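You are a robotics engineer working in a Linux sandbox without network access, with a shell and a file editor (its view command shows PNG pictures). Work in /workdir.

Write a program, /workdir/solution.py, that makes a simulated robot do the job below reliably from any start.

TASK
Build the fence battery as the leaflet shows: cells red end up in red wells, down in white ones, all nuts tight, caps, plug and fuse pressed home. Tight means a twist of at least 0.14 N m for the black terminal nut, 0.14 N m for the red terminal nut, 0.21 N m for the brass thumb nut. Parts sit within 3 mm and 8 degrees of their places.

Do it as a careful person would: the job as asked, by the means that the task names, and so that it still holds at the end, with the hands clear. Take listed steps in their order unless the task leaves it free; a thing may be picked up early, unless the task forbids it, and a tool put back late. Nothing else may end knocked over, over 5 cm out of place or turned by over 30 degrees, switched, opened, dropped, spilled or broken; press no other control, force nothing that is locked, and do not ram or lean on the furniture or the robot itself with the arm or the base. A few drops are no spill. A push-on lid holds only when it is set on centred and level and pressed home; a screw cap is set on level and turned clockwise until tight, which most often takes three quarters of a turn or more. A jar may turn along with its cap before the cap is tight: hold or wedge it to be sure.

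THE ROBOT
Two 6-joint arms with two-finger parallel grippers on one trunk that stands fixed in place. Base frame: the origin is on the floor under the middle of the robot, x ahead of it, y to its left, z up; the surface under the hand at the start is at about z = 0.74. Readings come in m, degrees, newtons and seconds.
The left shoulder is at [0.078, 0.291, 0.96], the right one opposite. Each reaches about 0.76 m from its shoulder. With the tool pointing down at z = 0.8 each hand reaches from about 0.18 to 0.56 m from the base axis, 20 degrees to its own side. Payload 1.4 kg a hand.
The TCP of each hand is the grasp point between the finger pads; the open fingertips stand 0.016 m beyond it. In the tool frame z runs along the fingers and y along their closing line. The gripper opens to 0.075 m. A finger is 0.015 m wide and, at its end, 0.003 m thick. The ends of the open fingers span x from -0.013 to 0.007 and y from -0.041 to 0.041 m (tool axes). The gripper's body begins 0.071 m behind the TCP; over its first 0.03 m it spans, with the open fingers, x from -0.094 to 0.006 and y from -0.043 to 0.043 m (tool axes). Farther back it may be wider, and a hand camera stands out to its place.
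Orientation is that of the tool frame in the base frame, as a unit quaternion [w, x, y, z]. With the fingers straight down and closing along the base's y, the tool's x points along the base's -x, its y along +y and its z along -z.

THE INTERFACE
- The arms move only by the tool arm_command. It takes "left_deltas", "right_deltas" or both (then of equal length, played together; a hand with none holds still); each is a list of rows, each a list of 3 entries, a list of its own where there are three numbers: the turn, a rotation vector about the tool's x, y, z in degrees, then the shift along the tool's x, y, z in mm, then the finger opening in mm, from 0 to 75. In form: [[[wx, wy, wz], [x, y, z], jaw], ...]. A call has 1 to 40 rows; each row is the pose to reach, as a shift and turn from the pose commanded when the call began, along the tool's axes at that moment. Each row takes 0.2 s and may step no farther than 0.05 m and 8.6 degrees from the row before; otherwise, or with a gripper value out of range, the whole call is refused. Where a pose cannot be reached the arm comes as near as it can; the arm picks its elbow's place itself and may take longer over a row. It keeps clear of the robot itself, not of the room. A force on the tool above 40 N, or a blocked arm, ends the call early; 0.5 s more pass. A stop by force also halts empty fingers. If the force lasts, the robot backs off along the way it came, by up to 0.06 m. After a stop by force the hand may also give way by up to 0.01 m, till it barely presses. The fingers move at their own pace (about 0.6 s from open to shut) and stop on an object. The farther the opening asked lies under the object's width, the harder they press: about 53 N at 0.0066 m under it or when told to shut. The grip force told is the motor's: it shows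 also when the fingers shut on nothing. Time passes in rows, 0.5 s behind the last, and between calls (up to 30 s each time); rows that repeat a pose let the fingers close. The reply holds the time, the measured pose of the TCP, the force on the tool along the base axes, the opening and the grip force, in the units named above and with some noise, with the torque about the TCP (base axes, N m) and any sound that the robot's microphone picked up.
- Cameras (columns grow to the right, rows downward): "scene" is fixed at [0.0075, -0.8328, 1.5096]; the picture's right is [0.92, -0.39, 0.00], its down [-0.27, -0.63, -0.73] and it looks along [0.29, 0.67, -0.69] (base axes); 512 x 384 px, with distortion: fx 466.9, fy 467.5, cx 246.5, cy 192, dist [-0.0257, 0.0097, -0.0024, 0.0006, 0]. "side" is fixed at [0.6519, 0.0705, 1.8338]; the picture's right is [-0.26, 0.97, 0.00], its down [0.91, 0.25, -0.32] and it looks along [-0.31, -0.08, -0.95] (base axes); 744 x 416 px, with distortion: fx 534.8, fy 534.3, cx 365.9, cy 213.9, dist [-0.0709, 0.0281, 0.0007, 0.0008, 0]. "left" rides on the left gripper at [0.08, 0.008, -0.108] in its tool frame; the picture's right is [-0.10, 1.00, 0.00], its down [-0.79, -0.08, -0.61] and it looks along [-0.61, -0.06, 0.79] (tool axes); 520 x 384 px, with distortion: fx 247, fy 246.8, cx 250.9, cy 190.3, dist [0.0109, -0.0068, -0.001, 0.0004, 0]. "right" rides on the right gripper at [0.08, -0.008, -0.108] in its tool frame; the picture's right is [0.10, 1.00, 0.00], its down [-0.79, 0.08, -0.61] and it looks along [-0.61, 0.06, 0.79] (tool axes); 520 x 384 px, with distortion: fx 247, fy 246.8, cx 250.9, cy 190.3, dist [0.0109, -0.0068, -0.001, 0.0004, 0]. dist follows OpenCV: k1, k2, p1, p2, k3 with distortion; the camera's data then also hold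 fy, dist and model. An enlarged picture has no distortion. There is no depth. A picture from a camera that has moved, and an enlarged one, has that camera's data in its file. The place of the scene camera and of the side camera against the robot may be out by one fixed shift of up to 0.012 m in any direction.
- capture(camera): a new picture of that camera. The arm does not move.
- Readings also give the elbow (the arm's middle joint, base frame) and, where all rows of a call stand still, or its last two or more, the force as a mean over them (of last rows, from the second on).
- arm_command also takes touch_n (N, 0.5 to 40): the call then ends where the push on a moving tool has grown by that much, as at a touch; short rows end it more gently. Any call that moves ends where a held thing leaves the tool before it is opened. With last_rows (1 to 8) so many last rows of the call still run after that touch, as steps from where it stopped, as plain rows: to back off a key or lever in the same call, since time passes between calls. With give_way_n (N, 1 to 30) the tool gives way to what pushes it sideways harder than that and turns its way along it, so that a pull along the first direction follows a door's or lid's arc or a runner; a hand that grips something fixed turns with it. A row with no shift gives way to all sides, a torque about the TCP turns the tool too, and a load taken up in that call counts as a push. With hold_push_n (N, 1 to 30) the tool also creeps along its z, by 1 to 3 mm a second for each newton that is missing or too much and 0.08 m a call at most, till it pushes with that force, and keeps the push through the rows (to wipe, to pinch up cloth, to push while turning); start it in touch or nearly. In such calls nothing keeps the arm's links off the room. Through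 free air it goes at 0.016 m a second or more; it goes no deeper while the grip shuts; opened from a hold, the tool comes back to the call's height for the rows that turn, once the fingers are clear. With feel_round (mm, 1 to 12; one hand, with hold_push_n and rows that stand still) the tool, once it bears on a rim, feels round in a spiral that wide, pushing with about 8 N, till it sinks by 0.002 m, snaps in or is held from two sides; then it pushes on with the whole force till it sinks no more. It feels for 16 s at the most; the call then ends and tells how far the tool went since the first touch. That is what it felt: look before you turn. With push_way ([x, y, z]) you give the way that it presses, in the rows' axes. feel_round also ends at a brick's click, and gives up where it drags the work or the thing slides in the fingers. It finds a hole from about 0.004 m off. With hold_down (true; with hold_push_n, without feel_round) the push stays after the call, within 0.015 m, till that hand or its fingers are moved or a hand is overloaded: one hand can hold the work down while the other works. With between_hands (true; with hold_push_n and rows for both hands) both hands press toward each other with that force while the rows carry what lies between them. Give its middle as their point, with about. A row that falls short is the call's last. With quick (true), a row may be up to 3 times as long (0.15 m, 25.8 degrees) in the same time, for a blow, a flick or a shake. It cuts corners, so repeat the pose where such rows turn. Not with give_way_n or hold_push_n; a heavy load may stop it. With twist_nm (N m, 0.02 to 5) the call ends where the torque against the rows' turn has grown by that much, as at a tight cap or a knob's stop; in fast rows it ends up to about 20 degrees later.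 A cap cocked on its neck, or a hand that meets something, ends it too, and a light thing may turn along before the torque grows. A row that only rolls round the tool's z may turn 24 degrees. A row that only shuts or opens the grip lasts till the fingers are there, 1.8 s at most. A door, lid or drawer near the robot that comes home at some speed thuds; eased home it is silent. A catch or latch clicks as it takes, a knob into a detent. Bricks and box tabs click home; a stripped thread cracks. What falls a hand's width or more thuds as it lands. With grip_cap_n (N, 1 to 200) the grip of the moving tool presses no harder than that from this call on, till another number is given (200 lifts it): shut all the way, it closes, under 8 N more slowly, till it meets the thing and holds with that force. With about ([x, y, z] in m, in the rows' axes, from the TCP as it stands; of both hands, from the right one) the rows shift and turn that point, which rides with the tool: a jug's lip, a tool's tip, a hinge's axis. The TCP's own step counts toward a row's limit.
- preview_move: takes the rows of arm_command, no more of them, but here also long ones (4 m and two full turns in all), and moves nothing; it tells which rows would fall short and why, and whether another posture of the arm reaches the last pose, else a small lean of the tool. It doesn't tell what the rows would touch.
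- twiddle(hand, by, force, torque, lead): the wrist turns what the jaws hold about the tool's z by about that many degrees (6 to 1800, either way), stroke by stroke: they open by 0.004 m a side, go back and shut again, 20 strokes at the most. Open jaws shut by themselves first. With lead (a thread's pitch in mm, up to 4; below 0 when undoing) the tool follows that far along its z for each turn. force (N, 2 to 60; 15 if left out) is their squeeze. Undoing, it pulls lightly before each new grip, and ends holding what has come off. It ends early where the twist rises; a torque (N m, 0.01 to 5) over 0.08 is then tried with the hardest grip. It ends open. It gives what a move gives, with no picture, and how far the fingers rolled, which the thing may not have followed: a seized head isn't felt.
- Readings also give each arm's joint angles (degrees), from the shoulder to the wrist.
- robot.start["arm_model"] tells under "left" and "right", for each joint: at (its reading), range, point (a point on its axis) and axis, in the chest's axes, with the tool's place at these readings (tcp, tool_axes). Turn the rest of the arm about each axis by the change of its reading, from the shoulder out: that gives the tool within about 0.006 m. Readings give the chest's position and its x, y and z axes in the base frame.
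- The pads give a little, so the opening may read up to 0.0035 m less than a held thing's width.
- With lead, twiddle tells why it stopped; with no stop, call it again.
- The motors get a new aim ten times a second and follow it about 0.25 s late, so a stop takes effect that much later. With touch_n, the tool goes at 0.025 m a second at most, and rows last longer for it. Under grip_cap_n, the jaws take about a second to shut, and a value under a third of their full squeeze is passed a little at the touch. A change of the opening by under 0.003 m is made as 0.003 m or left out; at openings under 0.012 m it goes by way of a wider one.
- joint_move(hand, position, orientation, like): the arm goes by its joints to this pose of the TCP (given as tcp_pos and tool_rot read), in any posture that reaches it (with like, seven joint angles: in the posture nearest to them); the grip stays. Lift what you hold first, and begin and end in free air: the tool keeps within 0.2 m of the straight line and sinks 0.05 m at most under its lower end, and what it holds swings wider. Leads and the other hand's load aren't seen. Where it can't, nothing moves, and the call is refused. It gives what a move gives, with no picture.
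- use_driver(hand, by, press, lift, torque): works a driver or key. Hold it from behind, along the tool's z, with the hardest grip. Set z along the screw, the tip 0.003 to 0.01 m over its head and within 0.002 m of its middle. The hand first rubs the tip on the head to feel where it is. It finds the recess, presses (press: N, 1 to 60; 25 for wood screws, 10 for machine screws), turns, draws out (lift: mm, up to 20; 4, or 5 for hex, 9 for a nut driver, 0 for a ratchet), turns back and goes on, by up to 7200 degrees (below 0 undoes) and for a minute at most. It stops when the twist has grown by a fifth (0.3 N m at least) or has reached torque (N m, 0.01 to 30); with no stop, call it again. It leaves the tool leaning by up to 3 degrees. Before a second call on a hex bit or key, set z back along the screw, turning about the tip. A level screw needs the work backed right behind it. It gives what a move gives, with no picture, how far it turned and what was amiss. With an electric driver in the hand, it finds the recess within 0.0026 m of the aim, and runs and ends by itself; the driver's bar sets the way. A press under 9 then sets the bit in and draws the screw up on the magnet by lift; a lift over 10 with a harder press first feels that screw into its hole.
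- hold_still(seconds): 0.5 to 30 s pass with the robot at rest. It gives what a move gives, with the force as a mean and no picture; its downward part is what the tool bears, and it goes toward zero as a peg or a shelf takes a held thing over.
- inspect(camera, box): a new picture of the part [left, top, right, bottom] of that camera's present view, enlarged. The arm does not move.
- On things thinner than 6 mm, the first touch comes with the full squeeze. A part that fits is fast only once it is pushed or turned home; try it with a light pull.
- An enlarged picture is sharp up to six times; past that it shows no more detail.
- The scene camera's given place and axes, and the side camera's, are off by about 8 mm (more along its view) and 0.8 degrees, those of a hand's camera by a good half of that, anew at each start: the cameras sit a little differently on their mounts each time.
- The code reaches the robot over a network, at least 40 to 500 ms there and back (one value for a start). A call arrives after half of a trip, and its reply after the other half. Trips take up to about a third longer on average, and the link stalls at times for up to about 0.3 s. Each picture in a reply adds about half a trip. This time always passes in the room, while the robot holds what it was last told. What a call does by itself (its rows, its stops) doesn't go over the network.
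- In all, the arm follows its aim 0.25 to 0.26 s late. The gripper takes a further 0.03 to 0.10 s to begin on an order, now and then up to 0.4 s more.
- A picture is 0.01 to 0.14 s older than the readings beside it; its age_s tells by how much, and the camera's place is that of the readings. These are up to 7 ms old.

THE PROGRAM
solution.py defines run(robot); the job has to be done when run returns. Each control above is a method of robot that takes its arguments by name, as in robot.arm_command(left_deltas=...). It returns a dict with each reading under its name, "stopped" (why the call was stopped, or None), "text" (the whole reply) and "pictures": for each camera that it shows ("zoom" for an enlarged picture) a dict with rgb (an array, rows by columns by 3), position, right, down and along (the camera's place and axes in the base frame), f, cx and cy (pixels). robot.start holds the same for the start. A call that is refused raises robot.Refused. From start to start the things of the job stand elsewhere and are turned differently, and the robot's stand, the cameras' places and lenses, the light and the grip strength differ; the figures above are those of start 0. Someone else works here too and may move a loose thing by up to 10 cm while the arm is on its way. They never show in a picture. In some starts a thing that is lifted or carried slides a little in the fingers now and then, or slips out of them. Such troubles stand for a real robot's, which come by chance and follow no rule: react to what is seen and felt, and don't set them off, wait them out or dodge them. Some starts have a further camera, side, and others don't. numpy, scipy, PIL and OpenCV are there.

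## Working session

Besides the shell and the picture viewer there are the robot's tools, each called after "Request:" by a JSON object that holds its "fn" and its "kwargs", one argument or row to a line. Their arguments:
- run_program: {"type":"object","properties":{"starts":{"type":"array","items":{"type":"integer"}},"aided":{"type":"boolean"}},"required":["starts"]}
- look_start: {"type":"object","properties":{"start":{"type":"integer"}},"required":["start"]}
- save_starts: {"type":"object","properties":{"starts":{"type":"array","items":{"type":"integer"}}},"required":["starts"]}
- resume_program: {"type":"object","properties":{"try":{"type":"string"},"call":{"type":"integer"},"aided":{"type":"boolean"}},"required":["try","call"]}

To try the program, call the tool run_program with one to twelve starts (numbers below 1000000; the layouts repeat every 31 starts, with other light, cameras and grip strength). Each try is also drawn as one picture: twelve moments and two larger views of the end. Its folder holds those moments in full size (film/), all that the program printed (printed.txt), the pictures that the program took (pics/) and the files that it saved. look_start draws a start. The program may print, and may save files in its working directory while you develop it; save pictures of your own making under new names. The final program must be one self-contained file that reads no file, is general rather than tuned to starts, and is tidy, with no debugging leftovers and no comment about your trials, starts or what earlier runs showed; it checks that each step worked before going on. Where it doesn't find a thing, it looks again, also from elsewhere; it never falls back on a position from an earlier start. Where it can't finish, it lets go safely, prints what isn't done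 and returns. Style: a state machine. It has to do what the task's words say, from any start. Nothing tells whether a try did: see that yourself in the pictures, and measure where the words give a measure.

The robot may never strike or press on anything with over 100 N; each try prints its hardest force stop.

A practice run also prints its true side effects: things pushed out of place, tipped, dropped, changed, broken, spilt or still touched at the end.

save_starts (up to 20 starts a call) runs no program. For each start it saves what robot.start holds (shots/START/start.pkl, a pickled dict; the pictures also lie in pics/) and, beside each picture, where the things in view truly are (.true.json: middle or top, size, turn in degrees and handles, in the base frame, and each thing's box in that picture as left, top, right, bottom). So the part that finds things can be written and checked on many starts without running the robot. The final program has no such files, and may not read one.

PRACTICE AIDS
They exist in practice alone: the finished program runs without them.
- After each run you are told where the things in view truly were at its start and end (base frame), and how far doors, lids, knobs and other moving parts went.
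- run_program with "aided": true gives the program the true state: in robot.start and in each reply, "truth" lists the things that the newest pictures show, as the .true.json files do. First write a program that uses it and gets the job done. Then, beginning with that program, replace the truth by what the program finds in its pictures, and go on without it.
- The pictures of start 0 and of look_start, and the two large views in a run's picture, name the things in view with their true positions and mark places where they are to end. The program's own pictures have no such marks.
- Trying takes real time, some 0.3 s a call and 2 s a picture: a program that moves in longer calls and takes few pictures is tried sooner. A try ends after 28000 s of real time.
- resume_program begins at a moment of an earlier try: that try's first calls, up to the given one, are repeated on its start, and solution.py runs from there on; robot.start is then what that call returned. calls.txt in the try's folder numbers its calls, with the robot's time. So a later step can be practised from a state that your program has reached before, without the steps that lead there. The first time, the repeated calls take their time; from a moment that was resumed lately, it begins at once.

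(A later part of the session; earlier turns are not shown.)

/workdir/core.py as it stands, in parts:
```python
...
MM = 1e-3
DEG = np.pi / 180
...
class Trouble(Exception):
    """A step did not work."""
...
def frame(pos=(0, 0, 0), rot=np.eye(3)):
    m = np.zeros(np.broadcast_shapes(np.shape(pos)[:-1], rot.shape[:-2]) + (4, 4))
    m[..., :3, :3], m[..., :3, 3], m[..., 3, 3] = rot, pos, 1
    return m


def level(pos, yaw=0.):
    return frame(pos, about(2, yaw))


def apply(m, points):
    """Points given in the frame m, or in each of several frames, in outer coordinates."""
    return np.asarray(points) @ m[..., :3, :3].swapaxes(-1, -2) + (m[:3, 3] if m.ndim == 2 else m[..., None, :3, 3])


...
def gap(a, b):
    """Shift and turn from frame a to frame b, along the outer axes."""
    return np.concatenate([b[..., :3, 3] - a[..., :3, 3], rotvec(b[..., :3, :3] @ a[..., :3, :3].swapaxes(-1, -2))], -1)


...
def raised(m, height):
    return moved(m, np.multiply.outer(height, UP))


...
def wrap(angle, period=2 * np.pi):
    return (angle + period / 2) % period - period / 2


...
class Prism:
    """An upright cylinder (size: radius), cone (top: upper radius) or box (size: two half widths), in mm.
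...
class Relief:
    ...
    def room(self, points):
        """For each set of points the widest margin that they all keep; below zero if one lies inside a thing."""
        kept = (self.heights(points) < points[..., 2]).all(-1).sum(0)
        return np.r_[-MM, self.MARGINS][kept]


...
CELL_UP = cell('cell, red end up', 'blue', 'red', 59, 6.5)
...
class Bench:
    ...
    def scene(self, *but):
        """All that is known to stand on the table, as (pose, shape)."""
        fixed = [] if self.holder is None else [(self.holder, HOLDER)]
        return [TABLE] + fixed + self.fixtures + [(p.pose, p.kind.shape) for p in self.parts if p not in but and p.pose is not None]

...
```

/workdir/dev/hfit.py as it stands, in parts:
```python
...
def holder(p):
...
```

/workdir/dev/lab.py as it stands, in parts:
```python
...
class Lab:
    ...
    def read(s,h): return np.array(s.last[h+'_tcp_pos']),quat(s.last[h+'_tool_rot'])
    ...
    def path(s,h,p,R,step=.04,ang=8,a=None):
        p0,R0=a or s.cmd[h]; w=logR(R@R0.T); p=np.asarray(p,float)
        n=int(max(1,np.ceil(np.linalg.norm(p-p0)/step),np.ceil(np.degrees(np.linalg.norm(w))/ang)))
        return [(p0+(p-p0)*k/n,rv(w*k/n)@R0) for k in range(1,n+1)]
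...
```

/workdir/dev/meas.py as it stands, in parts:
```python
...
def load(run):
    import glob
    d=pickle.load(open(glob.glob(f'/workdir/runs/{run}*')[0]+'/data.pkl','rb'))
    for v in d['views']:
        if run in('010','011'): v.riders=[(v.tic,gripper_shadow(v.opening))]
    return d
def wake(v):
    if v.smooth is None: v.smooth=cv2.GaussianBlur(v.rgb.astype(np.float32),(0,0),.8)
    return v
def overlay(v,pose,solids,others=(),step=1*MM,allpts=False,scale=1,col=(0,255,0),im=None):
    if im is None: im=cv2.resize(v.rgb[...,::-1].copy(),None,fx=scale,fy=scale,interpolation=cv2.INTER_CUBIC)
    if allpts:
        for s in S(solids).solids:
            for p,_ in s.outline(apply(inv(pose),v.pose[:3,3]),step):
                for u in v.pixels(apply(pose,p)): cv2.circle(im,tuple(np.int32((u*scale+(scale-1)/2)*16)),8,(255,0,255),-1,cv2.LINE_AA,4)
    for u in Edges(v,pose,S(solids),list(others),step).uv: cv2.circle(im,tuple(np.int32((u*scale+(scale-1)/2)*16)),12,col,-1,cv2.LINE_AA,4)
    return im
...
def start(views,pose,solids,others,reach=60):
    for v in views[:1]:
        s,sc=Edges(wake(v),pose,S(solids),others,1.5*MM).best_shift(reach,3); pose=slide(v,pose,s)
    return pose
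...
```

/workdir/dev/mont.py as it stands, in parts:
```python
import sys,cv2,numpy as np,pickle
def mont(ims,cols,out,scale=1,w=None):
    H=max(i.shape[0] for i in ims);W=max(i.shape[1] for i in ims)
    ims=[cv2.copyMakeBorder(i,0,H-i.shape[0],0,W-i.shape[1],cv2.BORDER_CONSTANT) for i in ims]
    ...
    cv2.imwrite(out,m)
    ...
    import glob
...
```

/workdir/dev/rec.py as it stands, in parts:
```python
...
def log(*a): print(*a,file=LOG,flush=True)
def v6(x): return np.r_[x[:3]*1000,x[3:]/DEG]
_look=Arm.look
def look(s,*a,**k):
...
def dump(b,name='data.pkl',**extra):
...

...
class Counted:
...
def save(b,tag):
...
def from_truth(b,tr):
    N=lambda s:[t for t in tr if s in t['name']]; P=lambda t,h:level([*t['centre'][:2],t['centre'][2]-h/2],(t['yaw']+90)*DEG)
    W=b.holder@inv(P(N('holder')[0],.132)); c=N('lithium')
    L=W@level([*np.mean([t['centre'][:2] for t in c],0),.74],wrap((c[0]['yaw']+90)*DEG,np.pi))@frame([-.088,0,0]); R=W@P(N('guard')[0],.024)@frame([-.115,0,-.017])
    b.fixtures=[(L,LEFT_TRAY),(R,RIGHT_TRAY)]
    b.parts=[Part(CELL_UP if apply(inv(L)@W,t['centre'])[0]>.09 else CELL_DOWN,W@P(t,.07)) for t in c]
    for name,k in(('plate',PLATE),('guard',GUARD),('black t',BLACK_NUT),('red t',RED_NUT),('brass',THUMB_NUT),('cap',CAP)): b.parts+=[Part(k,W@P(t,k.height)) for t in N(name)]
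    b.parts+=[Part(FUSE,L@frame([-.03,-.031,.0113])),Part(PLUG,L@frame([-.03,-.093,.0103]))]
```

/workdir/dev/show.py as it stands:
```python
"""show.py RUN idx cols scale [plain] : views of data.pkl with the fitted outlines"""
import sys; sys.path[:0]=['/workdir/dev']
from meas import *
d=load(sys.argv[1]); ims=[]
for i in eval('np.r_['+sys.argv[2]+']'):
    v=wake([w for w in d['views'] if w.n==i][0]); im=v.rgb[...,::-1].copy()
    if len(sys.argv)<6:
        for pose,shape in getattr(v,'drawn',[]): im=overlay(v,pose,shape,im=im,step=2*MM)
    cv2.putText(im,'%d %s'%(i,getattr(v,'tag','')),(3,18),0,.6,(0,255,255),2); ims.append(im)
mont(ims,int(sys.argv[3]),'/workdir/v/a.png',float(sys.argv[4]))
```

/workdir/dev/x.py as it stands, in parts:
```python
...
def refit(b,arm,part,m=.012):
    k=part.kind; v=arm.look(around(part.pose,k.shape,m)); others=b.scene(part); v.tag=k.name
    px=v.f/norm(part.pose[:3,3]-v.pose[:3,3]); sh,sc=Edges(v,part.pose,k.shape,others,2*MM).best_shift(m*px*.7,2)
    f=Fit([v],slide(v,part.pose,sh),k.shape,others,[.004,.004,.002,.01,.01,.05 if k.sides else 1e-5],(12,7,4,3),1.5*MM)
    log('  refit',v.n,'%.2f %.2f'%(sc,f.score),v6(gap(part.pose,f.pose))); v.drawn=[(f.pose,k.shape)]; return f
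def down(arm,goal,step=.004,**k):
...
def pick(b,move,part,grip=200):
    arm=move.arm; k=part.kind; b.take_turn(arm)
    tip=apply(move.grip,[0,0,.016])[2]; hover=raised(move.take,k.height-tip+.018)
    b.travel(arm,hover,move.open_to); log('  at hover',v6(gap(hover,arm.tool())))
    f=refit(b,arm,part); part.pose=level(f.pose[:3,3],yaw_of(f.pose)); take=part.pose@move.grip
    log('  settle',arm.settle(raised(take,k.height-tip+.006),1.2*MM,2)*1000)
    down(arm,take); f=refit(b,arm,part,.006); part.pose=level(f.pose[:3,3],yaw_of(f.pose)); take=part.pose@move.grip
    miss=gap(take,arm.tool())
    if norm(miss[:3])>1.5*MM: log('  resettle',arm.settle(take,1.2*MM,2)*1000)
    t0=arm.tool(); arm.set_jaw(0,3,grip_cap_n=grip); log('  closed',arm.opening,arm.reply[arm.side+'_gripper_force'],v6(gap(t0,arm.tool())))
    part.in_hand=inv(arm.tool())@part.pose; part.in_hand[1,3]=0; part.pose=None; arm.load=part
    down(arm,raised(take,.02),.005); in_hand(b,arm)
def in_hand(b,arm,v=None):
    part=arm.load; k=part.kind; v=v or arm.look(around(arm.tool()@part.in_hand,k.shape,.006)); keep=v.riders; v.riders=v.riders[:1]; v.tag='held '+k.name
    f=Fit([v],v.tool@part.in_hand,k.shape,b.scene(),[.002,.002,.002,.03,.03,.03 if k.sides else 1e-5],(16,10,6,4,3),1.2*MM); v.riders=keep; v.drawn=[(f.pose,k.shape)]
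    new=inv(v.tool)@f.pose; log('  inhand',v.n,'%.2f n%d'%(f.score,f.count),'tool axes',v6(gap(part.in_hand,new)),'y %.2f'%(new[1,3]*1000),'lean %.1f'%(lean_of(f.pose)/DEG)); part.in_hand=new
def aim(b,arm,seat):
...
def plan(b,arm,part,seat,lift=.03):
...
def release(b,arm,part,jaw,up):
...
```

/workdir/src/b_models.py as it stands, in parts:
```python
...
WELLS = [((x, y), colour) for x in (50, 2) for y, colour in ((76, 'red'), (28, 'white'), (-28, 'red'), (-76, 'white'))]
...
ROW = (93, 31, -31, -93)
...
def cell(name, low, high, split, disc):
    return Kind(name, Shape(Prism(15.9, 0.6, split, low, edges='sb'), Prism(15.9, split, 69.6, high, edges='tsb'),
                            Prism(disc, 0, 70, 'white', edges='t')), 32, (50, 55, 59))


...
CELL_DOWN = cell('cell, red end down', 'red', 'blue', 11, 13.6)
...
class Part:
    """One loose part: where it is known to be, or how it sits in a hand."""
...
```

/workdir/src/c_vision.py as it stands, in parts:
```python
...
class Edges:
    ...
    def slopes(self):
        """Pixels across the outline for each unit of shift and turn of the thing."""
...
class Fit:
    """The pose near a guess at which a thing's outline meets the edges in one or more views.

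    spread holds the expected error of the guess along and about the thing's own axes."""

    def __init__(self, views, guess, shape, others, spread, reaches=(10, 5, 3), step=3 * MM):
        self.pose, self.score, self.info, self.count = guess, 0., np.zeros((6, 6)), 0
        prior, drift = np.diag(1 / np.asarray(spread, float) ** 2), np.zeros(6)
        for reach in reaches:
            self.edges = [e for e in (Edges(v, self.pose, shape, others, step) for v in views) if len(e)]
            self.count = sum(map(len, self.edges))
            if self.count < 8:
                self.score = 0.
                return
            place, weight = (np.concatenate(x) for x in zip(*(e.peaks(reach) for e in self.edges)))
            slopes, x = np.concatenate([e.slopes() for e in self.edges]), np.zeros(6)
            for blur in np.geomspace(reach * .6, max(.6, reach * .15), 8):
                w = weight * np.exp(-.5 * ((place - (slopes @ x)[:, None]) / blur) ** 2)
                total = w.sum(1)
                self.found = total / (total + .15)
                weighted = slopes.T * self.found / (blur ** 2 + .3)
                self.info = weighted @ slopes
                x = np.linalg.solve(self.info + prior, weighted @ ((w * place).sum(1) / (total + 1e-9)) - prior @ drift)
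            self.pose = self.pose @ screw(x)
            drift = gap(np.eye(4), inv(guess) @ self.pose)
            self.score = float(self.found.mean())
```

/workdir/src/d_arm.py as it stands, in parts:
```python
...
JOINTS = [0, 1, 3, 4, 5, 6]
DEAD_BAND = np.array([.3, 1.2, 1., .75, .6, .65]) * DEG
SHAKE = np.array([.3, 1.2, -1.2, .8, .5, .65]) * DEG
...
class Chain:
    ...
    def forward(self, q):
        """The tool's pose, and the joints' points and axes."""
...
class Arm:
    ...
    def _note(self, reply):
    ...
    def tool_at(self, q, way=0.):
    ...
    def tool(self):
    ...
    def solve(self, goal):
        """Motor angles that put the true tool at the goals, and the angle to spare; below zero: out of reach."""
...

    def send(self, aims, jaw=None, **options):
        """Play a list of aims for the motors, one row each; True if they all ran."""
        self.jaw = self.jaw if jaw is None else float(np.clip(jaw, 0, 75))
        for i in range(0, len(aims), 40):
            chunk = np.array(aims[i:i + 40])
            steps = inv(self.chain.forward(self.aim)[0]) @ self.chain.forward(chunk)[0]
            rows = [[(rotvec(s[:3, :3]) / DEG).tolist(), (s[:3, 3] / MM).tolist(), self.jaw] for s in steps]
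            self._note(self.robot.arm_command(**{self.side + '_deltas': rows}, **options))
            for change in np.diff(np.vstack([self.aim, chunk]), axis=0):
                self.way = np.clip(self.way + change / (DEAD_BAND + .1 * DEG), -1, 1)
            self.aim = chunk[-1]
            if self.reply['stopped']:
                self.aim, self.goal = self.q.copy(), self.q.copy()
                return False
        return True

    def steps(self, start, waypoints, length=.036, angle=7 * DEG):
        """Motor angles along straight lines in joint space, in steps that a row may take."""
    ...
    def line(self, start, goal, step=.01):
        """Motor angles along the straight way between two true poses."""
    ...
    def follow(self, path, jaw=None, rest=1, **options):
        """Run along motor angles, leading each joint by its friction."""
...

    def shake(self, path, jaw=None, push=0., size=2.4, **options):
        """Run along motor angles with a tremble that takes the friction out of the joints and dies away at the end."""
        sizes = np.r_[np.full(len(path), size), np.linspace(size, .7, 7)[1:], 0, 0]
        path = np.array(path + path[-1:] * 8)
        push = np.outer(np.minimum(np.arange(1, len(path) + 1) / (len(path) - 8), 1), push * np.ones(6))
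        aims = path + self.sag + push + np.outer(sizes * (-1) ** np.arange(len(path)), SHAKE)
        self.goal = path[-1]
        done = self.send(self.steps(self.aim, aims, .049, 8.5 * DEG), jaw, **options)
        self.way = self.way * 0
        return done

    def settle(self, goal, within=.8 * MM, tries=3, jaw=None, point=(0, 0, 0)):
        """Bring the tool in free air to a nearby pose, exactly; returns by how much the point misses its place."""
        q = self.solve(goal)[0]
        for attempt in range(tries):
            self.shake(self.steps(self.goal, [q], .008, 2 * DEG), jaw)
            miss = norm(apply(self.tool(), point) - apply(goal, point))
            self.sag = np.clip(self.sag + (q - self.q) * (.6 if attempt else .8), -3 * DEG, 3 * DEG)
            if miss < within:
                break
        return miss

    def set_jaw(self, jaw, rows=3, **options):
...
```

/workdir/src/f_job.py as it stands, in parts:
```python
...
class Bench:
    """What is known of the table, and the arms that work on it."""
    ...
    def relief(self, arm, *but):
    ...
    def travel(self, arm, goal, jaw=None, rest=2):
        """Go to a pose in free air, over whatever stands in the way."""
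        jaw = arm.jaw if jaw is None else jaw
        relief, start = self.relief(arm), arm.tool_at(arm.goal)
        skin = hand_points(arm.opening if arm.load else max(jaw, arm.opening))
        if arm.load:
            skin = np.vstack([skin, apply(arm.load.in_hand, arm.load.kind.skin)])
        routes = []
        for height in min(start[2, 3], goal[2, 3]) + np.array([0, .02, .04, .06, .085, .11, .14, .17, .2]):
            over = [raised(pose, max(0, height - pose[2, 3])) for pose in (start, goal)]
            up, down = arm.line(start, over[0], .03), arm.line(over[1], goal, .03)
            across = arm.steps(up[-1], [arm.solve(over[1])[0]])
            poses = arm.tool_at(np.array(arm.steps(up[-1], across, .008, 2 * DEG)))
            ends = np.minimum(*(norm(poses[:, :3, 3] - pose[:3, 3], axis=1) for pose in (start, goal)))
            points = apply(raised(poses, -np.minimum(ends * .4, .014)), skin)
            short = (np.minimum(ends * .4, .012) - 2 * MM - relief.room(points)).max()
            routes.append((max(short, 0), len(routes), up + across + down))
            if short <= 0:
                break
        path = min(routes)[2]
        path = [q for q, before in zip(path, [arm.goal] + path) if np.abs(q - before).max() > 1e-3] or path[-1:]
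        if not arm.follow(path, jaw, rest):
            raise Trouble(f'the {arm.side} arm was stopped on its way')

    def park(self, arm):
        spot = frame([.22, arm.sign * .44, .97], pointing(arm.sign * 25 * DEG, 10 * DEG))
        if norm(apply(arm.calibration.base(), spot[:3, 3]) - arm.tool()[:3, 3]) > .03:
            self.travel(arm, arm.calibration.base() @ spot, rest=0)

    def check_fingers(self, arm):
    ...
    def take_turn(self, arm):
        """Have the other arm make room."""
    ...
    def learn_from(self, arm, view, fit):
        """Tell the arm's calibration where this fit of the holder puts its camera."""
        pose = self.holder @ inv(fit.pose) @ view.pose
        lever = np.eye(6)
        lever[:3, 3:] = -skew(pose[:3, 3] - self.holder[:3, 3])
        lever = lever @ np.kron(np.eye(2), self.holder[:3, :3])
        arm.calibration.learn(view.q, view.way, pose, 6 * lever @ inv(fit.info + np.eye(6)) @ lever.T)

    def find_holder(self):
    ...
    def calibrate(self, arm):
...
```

Request:
{"fn": "run_program", "kwargs": {
  "starts": [0,1,2,3]
}}

```text
start 0: the program ran to its end; ended at 307 s after 165 calls; force stops 0; side effects: none; picture: runs/015_start0/film.png
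truly, at the start (base frame, m): cell holder middle [0.402, -0.072, 0.806], turned -92.0 degrees; lithium cell middle [0.493, 0.124, 0.784], turned -90.0 degrees; lithium cell middle [0.428, 0.124, 0.784], turned 90.0 degrees; lithium cell middle [0.493, 0.186, 0.784], turned -90.0 degrees; lithium cell middle [0.428, 0.186, 0.784], turned 90.0 degrees; lithium cell middle [0.493, 0.248, 0.784], turned -90.0 degrees; lithium cell middle [0.428, 0.248, 0.784], turned 90.0 degrees; lithium cell middle [0.493, 0.31, 0.784], turned -90.0 degrees; lithium cell middle [0.428, 0.31, 0.784], turned 90.0 degrees; copper link plate middle [0.396, -0.312, 0.757], turned -87.0 degrees; copper link plate middle [0.37, -0.523, 0.755], turned -162.0 degrees; clear terminal guard middle [0.493, -0.368, 0.769], turned -87.0 degrees; black terminal nut middle [0.276, 0.323, 0.759], turned -156.0 degrees; red terminal nut middle [0.343, 0.248, 0.759], turned -90.0 degrees; brass thumb nut middle [0.306, -0.261, 0.756], turned 15.0 degrees; white stud cap middle [0.32, -0.404, 0.758], turned -87.0 degrees
truly, at the end (base frame, m): cell holder middle [0.402, -0.072, 0.806], turned -92.0 degrees; lithium cell middle [0.493, 0.124, 0.784], turned -90.0 degrees; lithium cell middle [0.428, 0.124, 0.784], turned 90.0 degrees; lithium cell middle [0.493, 0.186, 0.784], turned -90.0 degrees; lithium cell middle [0.428, 0.186, 0.784], turned 90.0 degrees; lithium cell middle [0.493, 0.248, 0.784], turned -90.0 degrees; lithium cell middle [0.428, 0.248, 0.784], turned 90.0 degrees; lithium cell middle [0.493, 0.31, 0.784], turned -90.0 degrees; lithium cell middle [0.428, 0.31, 0.784], turned 90.0 degrees; copper link plate middle [0.396, -0.312, 0.757], turned -87.0 degrees; copper link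 plate middle [0.37, -0.523, 0.755], turned -162.0 degrees; clear terminal guard middle [0.493, -0.368, 0.769], turned -87.0 degrees; black terminal nut middle [0.276, 0.323, 0.759], turned -156.0 degrees; red terminal nut middle [0.343, 0.248, 0.759], turned -90.0 degrees; brass thumb nut middle [0.306, -0.261, 0.756], turned 15.0 degrees; white stud cap middle [0.32, -0.404, 0.758], turned -87.0 degrees

start 1: the program ran to its end; ended at 308 s after 165 calls; force stops 0; side effects: none; picture: runs/015_start1/film.png
truly, at the start (base frame, m): cell holder middle [0.36, -0.178, 0.806], turned -88.0 degrees; lithium cell middle [0.504, 0.021, 0.784], turned -92.0 degrees; lithium cell middle [0.439, 0.023, 0.784], turned 88.0 degrees; lithium cell middle [0.505, 0.083, 0.784], turned -92.0 degrees; lithium cell middle [0.44, 0.085, 0.784], turned 88.0 degrees; lithium cell middle [0.507, 0.145, 0.784], turned -92.0 degrees; lithium cell middle [0.442, 0.147, 0.784], turned 88.0 degrees; lithium cell middle [0.509, 0.207, 0.784], turned -92.0 degrees; lithium cell middle [0.444, 0.208, 0.784], turned 88.0 degrees; copper link plate middle [0.393, -0.42, 0.757], turned -90.0 degrees; copper link plate middle [0.393, -0.54, 0.757], turned -90.0 degrees; clear terminal guard middle [0.518, -0.522, 0.767], turned -106.0 degrees; black terminal nut middle [0.309, 0.234, 0.759], turned 78.0 degrees; red terminal nut middle [0.357, 0.149, 0.759], turned -92.0 degrees; brass thumb nut middle [0.313, -0.384, 0.756], turned -90.0 degrees; white stud cap middle [0.275, -0.57, 0.758], turned 171.0 degrees
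truly, at the end (base frame, m): cell holder middle [0.36, -0.178, 0.806], turned -88.0 degrees; lithium cell middle [0.504, 0.021, 0.784], turned -92.0 degrees; lithium cell middle [0.439, 0.023, 0.784], turned 88.0 degrees; lithium cell middle [0.505, 0.083, 0.784], turned -92.0 degrees; lithium cell middle [0.44, 0.085, 0.784], turned 88.0 degrees; lithium cell middle [0.507, 0.145, 0.784], turned -92.0 degrees; lithium cell middle [0.442, 0.147, 0.784], turned 88.0 degrees; lithium cell middle [0.509, 0.207, 0.784], turned -92.0 degrees; lithium cell middle [0.444, 0.208, 0.784], turned 88.0 degrees; copper link plate middle [0.393, -0.42, 0.757], turned -90.0 degrees; copper link plate middle [0.393, -0.54, 0.757], turned -90.0 degrees; clear terminal guard middle [0.518, -0.522, 0.767], turned -106.0 degrees; black terminal nut middle [0.309, 0.234, 0.759], turned 78.0 degrees; red terminal nut middle [0.357, 0.149, 0.759], turned -92.0 degrees; brass thumb nut middle [0.313, -0.384, 0.756], turned -90.0 degrees; white stud cap middle [0.275, -0.57, 0.758], turned 171.0 degrees

start 2: the program ran to its end; ended at 285 s after 165 calls; force stops 0; side effects: none; picture: runs/015_start2/film.png
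truly, at the start (base frame, m): cell holder middle [0.534, -0.084, 0.806], turned -91.0 degrees; lithium cell middle [0.637, 0.122, 0.784], turned -91.0 degrees; lithium cell middle [0.572, 0.123, 0.784], turned 89.0 degrees; lithium cell middle [0.638, 0.184, 0.784], turned -91.0 degrees; lithium cell middle [0.573, 0.185, 0.784], turned 89.0 degrees; lithium cell middle [0.639, 0.246, 0.784], turned -91.0 degrees; lithium cell middle [0.574, 0.247, 0.784], turned 89.0 degrees; lithium cell middle [0.64, 0.308, 0.784], turned -91.0 degrees; lithium cell middle [0.576, 0.309, 0.784], turned 89.0 degrees; copper link plate middle [0.548, -0.338, 0.757], turned -88.0 degrees; copper link plate middle [0.552, -0.458, 0.757], turned -88.0 degrees; clear terminal guard middle [0.687, -0.441, 0.768], turned 72.0 degrees; black terminal nut middle [0.491, 0.311, 0.759], turned -91.0 degrees; red terminal nut middle [0.489, 0.249, 0.759], turned -91.0 degrees; brass thumb nut middle [0.452, -0.285, 0.756], turned 136.0 degrees; white stud cap middle [0.444, -0.457, 0.758], turned 129.0 degrees
truly, at the end (base frame, m): cell holder middle [0.534, -0.084, 0.806], turned -91.0 degrees; lithium cell middle [0.637, 0.122, 0.784], turned -91.0 degrees; lithium cell middle [0.572, 0.123, 0.784], turned 89.0 degrees; lithium cell middle [0.638, 0.184, 0.784], turned -91.0 degrees; lithium cell middle [0.573, 0.185, 0.784], turned 89.0 degrees; lithium cell middle [0.639, 0.246, 0.784], turned -91.0 degrees; lithium cell middle [0.574, 0.247, 0.784], turned 89.0 degrees; lithium cell middle [0.64, 0.308, 0.784], turned -91.0 degrees; lithium cell middle [0.576, 0.309, 0.784], turned 89.0 degrees; copper link plate middle [0.548, -0.338, 0.757], turned -88.0 degrees; copper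 link plate middle [0.552, -0.458, 0.757], turned -88.0 degrees; clear terminal guard middle [0.687, -0.441, 0.768], turned 72.0 degrees; black terminal nut middle [0.491, 0.311, 0.759], turned -91.0 degrees; red terminal nut middle [0.489, 0.249, 0.759], turned -91.0 degrees; brass thumb nut middle [0.452, -0.285, 0.756], turned 136.0 degrees; white stud cap middle [0.444, -0.457, 0.758], turned 129.0 degrees

start 3: the program ran to its end; ended at 331 s after 165 calls; force stops 0; side effects: none; picture: runs/015_start3/film.png
truly, at the start (base frame, m): cell holder middle [0.499, -0.034, 0.806], turned -91.0 degrees; lithium cell middle [0.646, 0.172, 0.784], turned -91.0 degrees; lithium cell middle [0.581, 0.173, 0.784], turned 89.0 degrees; lithium cell middle [0.647, 0.234, 0.784], turned -91.0 degrees; lithium cell middle [0.582, 0.235, 0.784], turned 89.0 degrees; lithium cell middle [0.649, 0.295, 0.784], turned -91.0 degrees; lithium cell middle [0.584, 0.297, 0.784], turned 89.0 degrees; lithium cell middle [0.65, 0.357, 0.784], turned -91.0 degrees; lithium cell middle [0.585, 0.359, 0.784], turned 89.0 degrees; copper link plate middle [0.543, -0.27, 0.757], turned -90.0 degrees; copper link plate middle [0.543, -0.39, 0.757], turned -90.0 degrees; clear terminal guard middle [0.638, -0.33, 0.769], turned -90.0 degrees; black terminal nut middle [0.469, 0.37, 0.759], turned -123.0 degrees; red terminal nut middle [0.499, 0.299, 0.759], turned -91.0 degrees; brass thumb nut middle [0.463, -0.234, 0.756], turned -90.0 degrees; white stud cap middle [0.464, -0.393, 0.758], turned 75.0 degrees
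truly, at the end (base frame, m): cell holder middle [0.499, -0.034, 0.806], turned -91.0 degrees; lithium cell middle [0.646, 0.172, 0.784], turned -91.0 degrees; lithium cell middle [0.581, 0.173, 0.784], turned 89.0 degrees; lithium cell middle [0.647, 0.234, 0.784], turned -91.0 degrees; lithium cell middle [0.582, 0.235, 0.784], turned 89.0 degrees; lithium cell middle [0.649, 0.295, 0.784], turned -91.0 degrees; lithium cell middle [0.584, 0.297, 0.784], turned 89.0 degrees; lithium cell middle [0.65, 0.357, 0.784], turned -91.0 degrees; lithium cell middle [0.585, 0.359, 0.784], turned 89.0 degrees; copper link plate middle [0.543, -0.27, 0.757], turned -90.0 degrees; copper link plate middle [0.543, -0.39, 0.757], turned -90.0 degrees; clear terminal guard middle [0.638, -0.33, 0.769], turned -90.0 degrees; black terminal nut middle [0.469, 0.37, 0.759], turned -123.0 degrees; red terminal nut middle [0.499, 0.299, 0.759], turned -91.0 degrees; brass thumb nut middle [0.463, -0.234, 0.756], turned -90.0 degrees; white stud cap middle [0.464, -0.393, 0.758], turned 75.0 degrees
```

```bash
cd /workdir && python3 - <<'E'
import pickle,numpy as np
np.set_printoptions(precision=2,suppress=True,linewidth=200); DEG=np.pi/180
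D={n:pickle.load(open(f'runs/015_start{n}/o.pkl','rb')) for n in range(4)}
for n,o in D.items():
    for r in(.28,.42,.55):
        L={s:np.array([(x[3]-x[4])/DEG for x in o if x[0]=='uni' and x[1]==r and x[2]==s][1:]) for s in(1,-1)}
        print(n,r,'band',(L[1].mean(0)-L[-1].mean(0))/2*[1,1,-1,1,1,1],'bias',(L[1].mean(0)+L[-1].mean(0))/2,'sd',np.sqrt((L[1].var(0)+L[-1].var(0))))
for p in 'abcd':
    for r in(.28,.42,.55):
        E=np.array([[x[5][:3]*1000 for x in o if x[0]==p and x[1]==r] for o in D.values()]); Q=np.array([[(x[3]-x[4])/DEG for x in o if x[0]==p and x[1]==r] for o in D.values()])
        print(p,r,'mean',E.mean((0,1)),'sd',np.sqrt(E.var(1).mean(0)),'dir',(E[:,::2].mean((0,1))-E[:,1::2].mean((0,1)))/2,'| q mean',Q.mean((0,1)),'sd',np.sqrt(Q.var(1).mean(0)))
E
```

```text
0 0.28 band [0.19 1.02 1.08 0.78 0.83 0.74] bias [-0.05 -0.05 -0.16  0.03 -0.06 -0.14] sd [0.09 0.05 0.01 0.05 0.11 0.16]
0 0.42 band [-0.05  1.11  0.95  0.65  0.82  0.68] bias [-0.05  0.46 -0.92  0.54  0.02 -0.04] sd [0.09 0.13 0.51 0.35 0.06 0.14]
0 0.55 band [-0.12  1.19  0.85  0.88  0.84  0.69] bias [ 0.1   0.38 -0.69  0.32  0.31  0.1 ] sd [0.11 0.14 0.27 0.25 0.03 0.21]
1 0.28 band [0.18 0.9  0.84 0.58 0.82 0.77] bias [-0.02  0.   -0.28  0.17  0.08  0.02] sd [0.13 0.25 0.22 0.15 0.03 0.07]
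1 0.42 band [0.03 1.29 1.01 0.77 0.92 0.65] bias [ 0.14 -0.08 -0.13  0.01  0.06  0.08] sd [0.07 0.18 0.41 0.21 0.06 0.06]
1 0.55 band [-0.13  1.23  0.75  0.75  0.81  0.68] bias [ 0.01 -0.59  0.34 -0.31 -0.11 -0.24] sd [0.02 0.22 0.19 0.27 0.06 0.07]
2 0.28 band [0.22 0.94 0.86 0.59 0.82 0.64] bias [-0.02 -0.27  0.2  -0.06 -0.04  0.  ] sd [0.07 0.14 0.15 0.21 0.2  0.23]
2 0.42 band [-0.02  0.99  0.71  0.62  0.88  0.66] bias [ 0.03 -0.14 -0.14  0.13 -0.04 -0.07] sd [0.06 0.19 0.4  0.28 0.14 0.08]
2 0.55 band [-0.14  1.09  0.89  0.91  0.83  0.65] bias [-0.09  0.43 -0.76  0.4  -0.07 -0.19] sd [0.05 0.1  0.16 0.2  0.13 0.14]
3 0.28 band [0.29 0.98 0.74 0.57 0.82 0.73] bias [-0.19 -0.11 -0.32  0.15 -0.04 -0.31] sd [0.07 0.13 0.06 0.09 0.05 0.02]
3 0.42 band [0.09 1.35 1.06 0.87 0.88 0.7 ] bias [-0.09  0.02 -0.5   0.37 -0.07 -0.06] sd [0.01 0.15 0.37 0.25 0.18 0.05]
3 0.55 band [-0.08  1.27  0.49  0.6   0.86  0.63] bias [-0.08  0.27 -0.89  0.57 -0.14 -0.23] sd [0.11 0.11 0.12 0.23 0.05 0.09]
a 0.28 mean [-0.87 -0.79 -1.79] sd [0.73 0.74 0.87] dir [-0.47  0.16 -0.04] | q mean [-0.04 -0.17 -0.27  0.11  0.09 -0.07] sd [0.11 0.19 0.14 0.11 0.15 0.14]
a 0.42 mean [-1.43 -0.65 -3.34] sd [0.79 0.85 2.27] dir [-0.38 -0.09 -0.18] | q mean [-0.   -0.14 -0.55  0.24  0.03 -0.09] sd [0.14 0.33 0.25 0.18 0.17 0.12]
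a 0.55 mean [-1.83 -0.65 -5.01] sd [1.06 1.03 3.22] dir [-0.57  0.1   1.14] | q mean [-0.02 -0.07 -0.81  0.39 -0.07 -0.13] sd [0.14 0.29 0.27 0.27 0.19 0.13]
b 0.28 mean [-0.84 -0.23 -1.37] sd [0.57 0.72 0.54] dir [ 0.01 -0.1  -0.15] | q mean [-0.05 -0.09 -0.25  0.12 -0.12 -0.12] sd [0.13 0.11 0.14 0.1  0.08 0.1 ]
b 0.42 mean [-1.29 -0.43 -2.61] sd [0.79 0.59 1.49] dir [-0.07 -0.05  0.13] | q mean [-0.03 -0.01 -0.58  0.3  -0.09 -0.13] sd [0.08 0.21 0.29 0.16 0.11 0.08]
b 0.55 mean [-1.54 -0.32 -3.99] sd [1.04 1.03 2.3 ] dir [-0.43 -0.42 -0.55] | q mean [-0.03 -0.01 -0.74  0.4  -0.19 -0.11] sd [0.11 0.19 0.4  0.25 0.13 0.07]
c 0.28 mean [-0.75 -0.58 -1.47] sd [0.45 0.79 0.56] dir [0.07 0.14 0.03] | q mean [-0.08 -0.09 -0.27  0.14 -0.05 -0.11] sd [0.13 0.09 0.12 0.1  0.13 0.07]
c 0.42 mean [-1.43 -0.37 -3.12] sd [0.69 0.89 1.66] dir [-0.03 -0.34 -0.64] | q mean [-0.02 -0.1  -0.55  0.26 -0.1  -0.11] sd [0.12 0.17 0.27 0.15 0.1  0.07]
c 0.55 mean [-1.59 -1.21 -3.9 ] sd [1.   1.08 2.37] dir [-0.37 -0.39  0.09] | q mean [-0.08  0.03 -0.77  0.34 -0.07 -0.11] sd [0.14 0.22 0.28 0.17 0.13 0.07]
d 0.28 mean [-1.14 -0.76 -2.08] sd [0.8  1.04 1.39] dir [-0.14  0.24  1.08] | q mean [-0.08 -0.16 -0.36  0.16 -0.02 -0.11] sd [0.16 0.25 0.2  0.2  0.22 0.16]
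d 0.42 mean [-1.26 -0.41 -3.72] sd [0.89 1.33 2.83] dir [ 0.03 -0.37  1.06] | q mean [-0.02 -0.21 -0.52  0.27 -0.06 -0.11] sd [0.16 0.42 0.22 0.14 0.2  0.16]
d 0.55 mean [-1.59 -0.16 -3.33] sd [1.05 1.73 4.59] dir [-0.09 -0.84  2.36] | q mean [-0.01  0.05 -0.73  0.36 -0.15 -0.09] sd [0.17 0.44 0.27 0.24 0.21 0.16]
```

```bash
cd /workdir && cat > /tmp/t.py <<'E'
import sys; sys.path[:0]=['/workdir/dev']
from meas import *
d=load('014'); V={v.n:wake(v) for v in d['views'][-3:]}
b=pickle.load(open('runs/014_start14/ck_57.pkl','rb')); oth=b.scene(b.parts[0])
v=V[27]; g=v.pose@v.riders[1][0]; v.riders=v.riders[:1]
print('guess',g[:3,3]*1000,'fit',v.drawn[0][0][:3,3]*1000, 'prev',V[26].drawn[0][0][:3,3]*1000,V[25].drawn[0][0][:3,3]*1000)
ims=[overlay(v,g,CELL_UP.shape,oth),overlay(v,v.drawn[0][0],CELL_UP.shape,oth),overlay(V[26],V[26].drawn[0][0],CELL_UP.shape,oth)]
mont(ims,3,'v/a.png')
E
python3 /tmp/t.py
```

```text
guess [557.9  123.79 760.08] fit [549.98 124.09 763.61] prev [559.85 122.27 748.67] [561.58 121.28 748.29]
```

```bash
cd /workdir && python3 - <<'E'
import pickle,numpy as np
np.set_printoptions(precision=2,suppress=True,linewidth=200); DEG=np.pi/180
for n in(0,1):
  o=pickle.load(open(f'runs/015_start{n}/o.pkl','rb'))
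  X=[x for x in o if x[1]==.55 and x[0] in'abc']
  for x in sorted(X,key=lambda x:x[3][1]): print(x[0],'%2d'%x[2],x[3][1:4]/DEG,((x[3]-x[4])/DEG)[1:4],x[5][:3]*1000)
  print()
E
```

```text
b -1 [41.09 65.67 37.9 ] [ 0.52 -1.61  1.01] [-1.9 -2.2 -3.4]
b  1 [41.1  65.18 37.28] [ 0.12 -0.66  0.48] [-0.2  -1.85 -2.16]
a -1 [41.29 65.81 38.73] [ 0.11 -1.09  0.92] [-0.66 -1.02 -4.1 ]
b -1 [41.46 64.41 37.35] [ 0.37 -1.4   0.93] [-2.1   0.51 -3.56]
a  1 [41.49 65.45 38.08] [ 0.74 -1.39  0.47] [-3.25 -1.15 -0.96]
c -1 [41.58 65.12 38.14] [ 0.09 -1.21  0.84] [-1.59 -0.59 -5.16]
b -1 [41.58 65.89 37.48] [ 0.26 -1.85  1.25] [-2.68 -0.7  -6.76]
a -1 [41.59 65.96 37.89] [-0.17 -1.36  1.  ] [-1.3  -2.45 -8.11]
c  1 [41.66 64.55 37.51] [ 0.7  -1.34  0.75] [-1.93 -0.97 -0.43]
c -1 [41.79 66.03 37.87] [ 0.7  -1.33  1.  ] [-0.85 -1.27 -0.01]
a  1 [41.8  64.38 38.27] [-0.13 -1.44  0.67] [-2.77 -2.62 -8.94]
c  1 [41.87 64.55 38.46] [ 0.26 -1.07  0.64] [-1.25 -1.9  -3.11]
c -1 [42.12 64.34 38.29] [ 0.04 -0.87  0.47] [-1.41 -1.31 -4.13]
a  1 [42.17 65.33 37.71] [ 0.65 -0.78  0.21] [-2.07  0.1   1.6 ]
b  1 [42.45 64.65 38.82] [ 0.34 -1.78  0.9 ] [-3.83 -0.09 -6.15]
a -1 [42.47 65.34 37.6 ] [-0.39 -1.55  0.89] [ -3.2   -1.66 -11.54]
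b  1 [42.7  65.99 37.47] [ 0.4  -1.39  0.69] [-2.86 -0.67 -3.55]
c  1 [42.87 65.31 37.98] [ 0.36 -1.39  0.48] [-3.44 -1.66 -4.31]

b  1 [41.01 64.32 38.55] [-0.5  -0.15 -0.21] [-1.92  0.62 -5.92]
c  1 [41.14 64.72 37.71] [-0.44 -0.25 -0.18] [-1.62 -1.29 -5.93]
a -1 [41.19 64.86 38.67] [-0.67 -0.82  0.47] [ -1.52  -1.81 -10.43]
b  1 [41.22 65.03 38.14] [-0.8   0.12 -0.36] [-1.65  0.48 -7.31]
b -1 [41.22 64.64 38.94] [-0.27 -0.43  0.17] [-1.38  0.3  -4.81]
c -1 [41.29 64.68 37.22] [-0.61 -0.17 -0.02] [-1.32  0.47 -6.81]
a  1 [41.39 64.33 37.2 ] [-0.25  0.35 -0.57] [-1.38  1.33 -1.24]
b -1 [41.4  64.69 37.82] [-0.8   0.48 -0.49] [-0.95  1.65 -5.31]
a -1 [41.51 65.96 37.83] [-0.81 -0.05  0.03] [-0.63 -0.46 -7.7 ]
c -1 [41.69 64.56 38.49] [-0.53  0.04 -0.31] [-1.82  1.32 -5.19]
a  1 [41.83 63.99 37.48] [-0.37  0.09 -0.32] [-1.28  0.55 -3.51]
a -1 [41.84 65.18 38.05] [-0.33 -0.11  0.15] [ 0.04 -0.55 -3.51]
c  1 [41.96 64.18 38.08] [-0.46 -0.49 -0.17] [-2.12 -3.11 -7.58]
c  1 [41.97 65.84 37.52] [-0.5  -0.4  -0.14] [-2.36 -1.36 -7.3 ]
a  1 [42.09 65.54 38.91] [-0.53 -0.57 -0.49] [-4.9  -0.49 -9.01]
b -1 [42.6  65.85 37.38] [-0.35 -0.14 -0.13] [-1.18 -0.98 -4.31]
b  1 [42.64 64.42 38.25] [-0.54 -0.38 -0.56] [-3.94 -1.53 -8.21]
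c -1 [42.77 65.41 38.41] [-0.44 -0.4  -0.  ] [-2.14 -0.29 -6.46]
```

View /workdir/v/a.png

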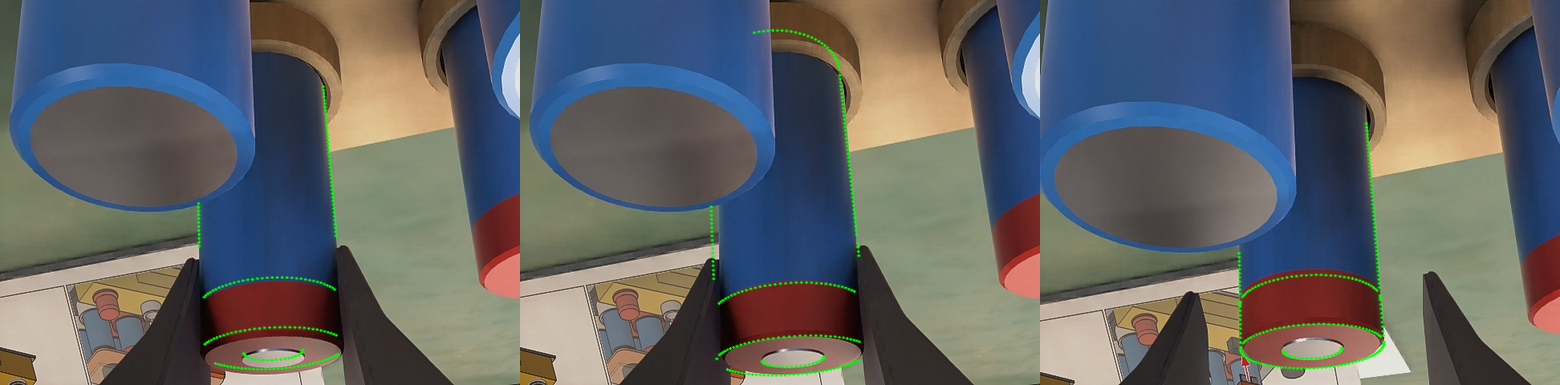

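```bash
cd /workdir && python3 - <<'E'
import re
def sub(f,a,b):
    s=open(f).read(); assert s.count(a)==1,(f,a,s.count(a)); open(f,'w').write(s.replace(a,b))
open('dev/ed.py','w').write('''def sub(f,a,b):
    f='/workdir/'+f; s=open(f).read(); assert s.count(a)==1,(f,a,s.count(a)); open(f,'w').write(s.replace(a,b))
def between(f,a,z,b):
    """replace from the start of a up to (not including) z"""
    f='/workdir/'+f; s=open(f).read(); assert s.count(a)==1,(f,a,s.count(a)); i=s.index(a); j=s.index(z,i+1) if z else len(s); open(f,'w').write(s[:i]+b+s[j:])
''')
sub('src/c_vision.py',"""            for blur in np.geomspace(reach * .6, max(.6, reach * .15), 8):
""","""            flaw = (self.FLAW * norm(slopes[:, :3], axis=1)) ** 2
            share = 1 / (1 + self.count / self.INDEPENDENT)
            for blur in np.geomspace(reach * .6, max(.6, reach * .15), 8):
""")
sub('src/c_vision.py',"weighted = slopes.T * self.found / (blur ** 2 + .3)","weighted = slopes.T * self.found * share / (.3 * blur ** 2 + .1 + flaw)")
sub('src/c_vision.py',"""about the thing's own axes.\"\"\"
""","""about the thing's own axes.\"\"\"

    FLAW, INDEPENDENT = .25 * MM, 60
""")
sub('src/f_job.py',"pose, 6 * lever @ inv","pose, lever @ inv")
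sub('src/b_models.py',"""Prism(15.9, 0.6, split, low, edges='sb'), Prism(15.9, split, 69.6, high, edges='tsb'),
                            Prism(disc, 0, 70, 'white', edges='t'))""","""Prism(15.9, 1, split, low, edges='sb'), Prism(15.9, split, 68.6, high, edges='tsb'),
                            Prism(15.9, 68.6, 69.6, high, edges='t', top=14.9), Prism(disc, 0, 70, 'white', edges='t'))""")
sub('src/d_arm.py',"""    def send(self,""","""    def anchor(self):
        \"\"\"Make the commanded pose a known one.\"\"\"
        pose = self.chain.forward(self.aim)[0]
        turned = np.roll(Rotation.from_matrix(pose[:3, :3]).as_quat(), 1)
        self._note(self.robot.joint_move(hand=self.side, position=pose[:3, 3].tolist(), orientation=turned.tolist()))

    def send(self,""")
sub('src/d_arm.py',"""            self.sag = np.clip(self.sag + (q - self.q) * (.6 if attempt else .8), -3 * DEG, 3 * DEG)
""","""            self.sag = np.clip(self.sag + (q - self.q) / (attempt + 1.5), -3 * DEG, 3 * DEG)
""")
sub('src/d_arm.py',"push=0., size=2.4","push=0., size=2.9")
sub('src/d_arm.py',"np.linspace(size, .7, 7)[1:]","np.linspace(size, 1, 7)[1:]")
sub('src/d_arm.py',"DEAD_BAND = np.array([.3, 1.2, 1., .75, .6, .65]) * DEG","DEAD_BAND = np.array([.15, 1.15, .9, .7, .8, .68]) * DEG")
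between('src/f_job.py',"        routes = []\n","    def park","""        routes = []
        for height in min(start[2, 3], goal[2, 3]) + np.array([0, .02, .04, .06, .085, .11, .14, .17, .2]):
            over = [raised(pose, max(0, height - pose[2, 3])) for pose in (start, goal)]
            up, down = arm.line(start, over[0], .025), arm.line(over[1], goal, .025)
            across = arm.steps(up[-1], [arm.solve(over[1])[0]])
            poses = arm.tool_at(np.array(arm.steps(up[-1], across, .008, 2 * DEG)))
            ends = np.minimum(*(norm(gap(poses, pose) * [1, 1, 1, .1, .1, .1], axis=1) for pose in (start, goal)))
            points = apply(raised(poses, -np.minimum(ends * .6, .028)), skin)
            short = (np.minimum(ends * .4, .012) - 2 * MM - relief.room(points)).max()
            routes.append((max(short, 0), len(routes), [up, across, down]))
            if short <= 0:
                break
        path, last = [], arm.goal
        for leg in min(routes)[2]:
            if np.abs(leg[-1] - last).max() > 1e-3:
                path, last = path + path[-1:] + leg, leg[-1]
        if not arm.follow(path or [last], jaw, rest):
            raise Trouble(f'the {arm.side} arm was stopped on its way')

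""")
sub('dev/rec.py',"L=W@level([*np.mean([t['centre'][:2] for t in c],0),.74],wrap((c[0]['yaw']+90)*DEG,np.pi))@frame([-.088,0,0]);","""Y=level([0,0,0],wrap((c[0]['yaw']+90)*DEG,np.pi)); C=apply(inv(Y),[t['centre'] for t in c]); L=W@Y@frame([*((C.min(0)+C.max(0))/2)[:2]-[.088,0],.74]);""")
sub('dev/rec.py',"b.parts=[Part(CELL_UP if apply(inv(L)@W,t['centre'])[0]>.09 else CELL_DOWN,W@P(t,.07)) for t in c]","b.parts=[Part(k,L@frame(np.array([x,y,9])*MM)) for k,x in((CELL_UP,120.2),(CELL_DOWN,55.5)) for y in ROW[::-1]]")
sub('dev/rec.py',"def v6(x): return np.r_[x[:3]*1000,x[3:]/DEG]","def v6(x): return np.r_[x[:3]*1000,x[3:]/DEG]\nimport os; START=int(os.getcwd().split('start')[-1]) if 'start' in os.getcwd() else 0")
sub('dev/show.py',"im=overlay(v,pose,shape,im=im,step=2*MM)","im=overlay(v,pose,shape,getattr(v,'others',[]),im=im,step=2*MM)")
sub('dev/x.py',"v.drawn=[(f.pose,k.shape)]; return f","v.drawn=[(f.pose,k.shape)]; v.others=others; return f")
sub('dev/x.py',"[.002,.002,.002,.03,.03,.03 if k.sides else 1e-5],(16,10,6,4,3),1.2*MM); v.riders=keep;","[.0015,.0015,.0015,.03,.03,.03 if k.sides else 1e-5],(14,8,5,3),1.2*MM); v.others=b.scene();")
sub('dev/x.py',"""    if norm(miss[:3])>1.5*MM: log""","""    if norm(miss[:3]*[1,1,.5])>2*MM: log""")
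sub('dev/x.py',"""    part.in_hand=inv(arm.tool())@part.pose; part.in_hand[1,3]=0; part.pose=None; arm.load=part
    down(arm,raised(take,.02),.005); in_hand(b,arm)""","""    part.in_hand=inv(arm.tool())@part.pose; part.in_hand[1,3]=0; part.pose=None; arm.load=part
    down(arm,raised(take,.03),.006); in_hand(b,arm)""")
E
python3 build.py
cat > solution.py <<'E'
import sys; sys.path[:0]=['/workdir/dev']
from x import *
def run(robot):
    b=Bench(Counted(robot)); L,R=b.left,b.right
    try:
        for a in(L,R):
            a.anchor(); log(a.reply['text'][-200:],(a.aim-a.q)/DEG)
            b.take_turn(a); b.check_fingers(a); log('fingers',a.side,v6(gap(a.given_mount,a.mount))); a.set_jaw(75,1)
        b.find_holder()
        for a in(R,L): b.take_turn(a); b.calibrate(a)
        from_truth(b,robot.start['truth']); save(b,'ready')
        for i,w in((0,0),(1,4)):
            part=b.parts[i]; seat=b.holder@frame(np.r_[WELLS[w][0],14]*MM); m=plan(b,L,part,seat); pick(b,m,part); save(b,'picked'); seat=m.target
            b.travel(L,raised(seat,.04)@inv(part.in_hand)); log('  hover',v6(gap(raised(seat,.04),L.tool()@part.in_hand)))
            log('  settle',L.settle(raised(seat,.03)@inv(part.in_hand),1.5*MM,3)*1000); seat=aim(b,L,seat)
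            for h in(.024,.014,0,-.008,-.02): down(L,raised(seat,h)@inv(part.in_hand),.003)
            in_hand(b,L); down(L,raised(seat,-.005)@inv(part.in_hand))
            if i==0:
                for j,a in enumerate((2,2.5,2.5,4,4,4)):
                    for s in(1,-1): L.shake([L.goal],push=s*a*DEG*np.eye(6)[j]); CALLS[-1]['k']=j
                L.shake([L.goal]); in_hand(b,L)
            release(b,L,part,m.release_to,.03); save(b,'placed')
    finally: dump(b)
E
```

```text
Traceback (most recent call last):
  File "<stdin>", line 38, in <module>
NameError: name 'between' is not defined
```

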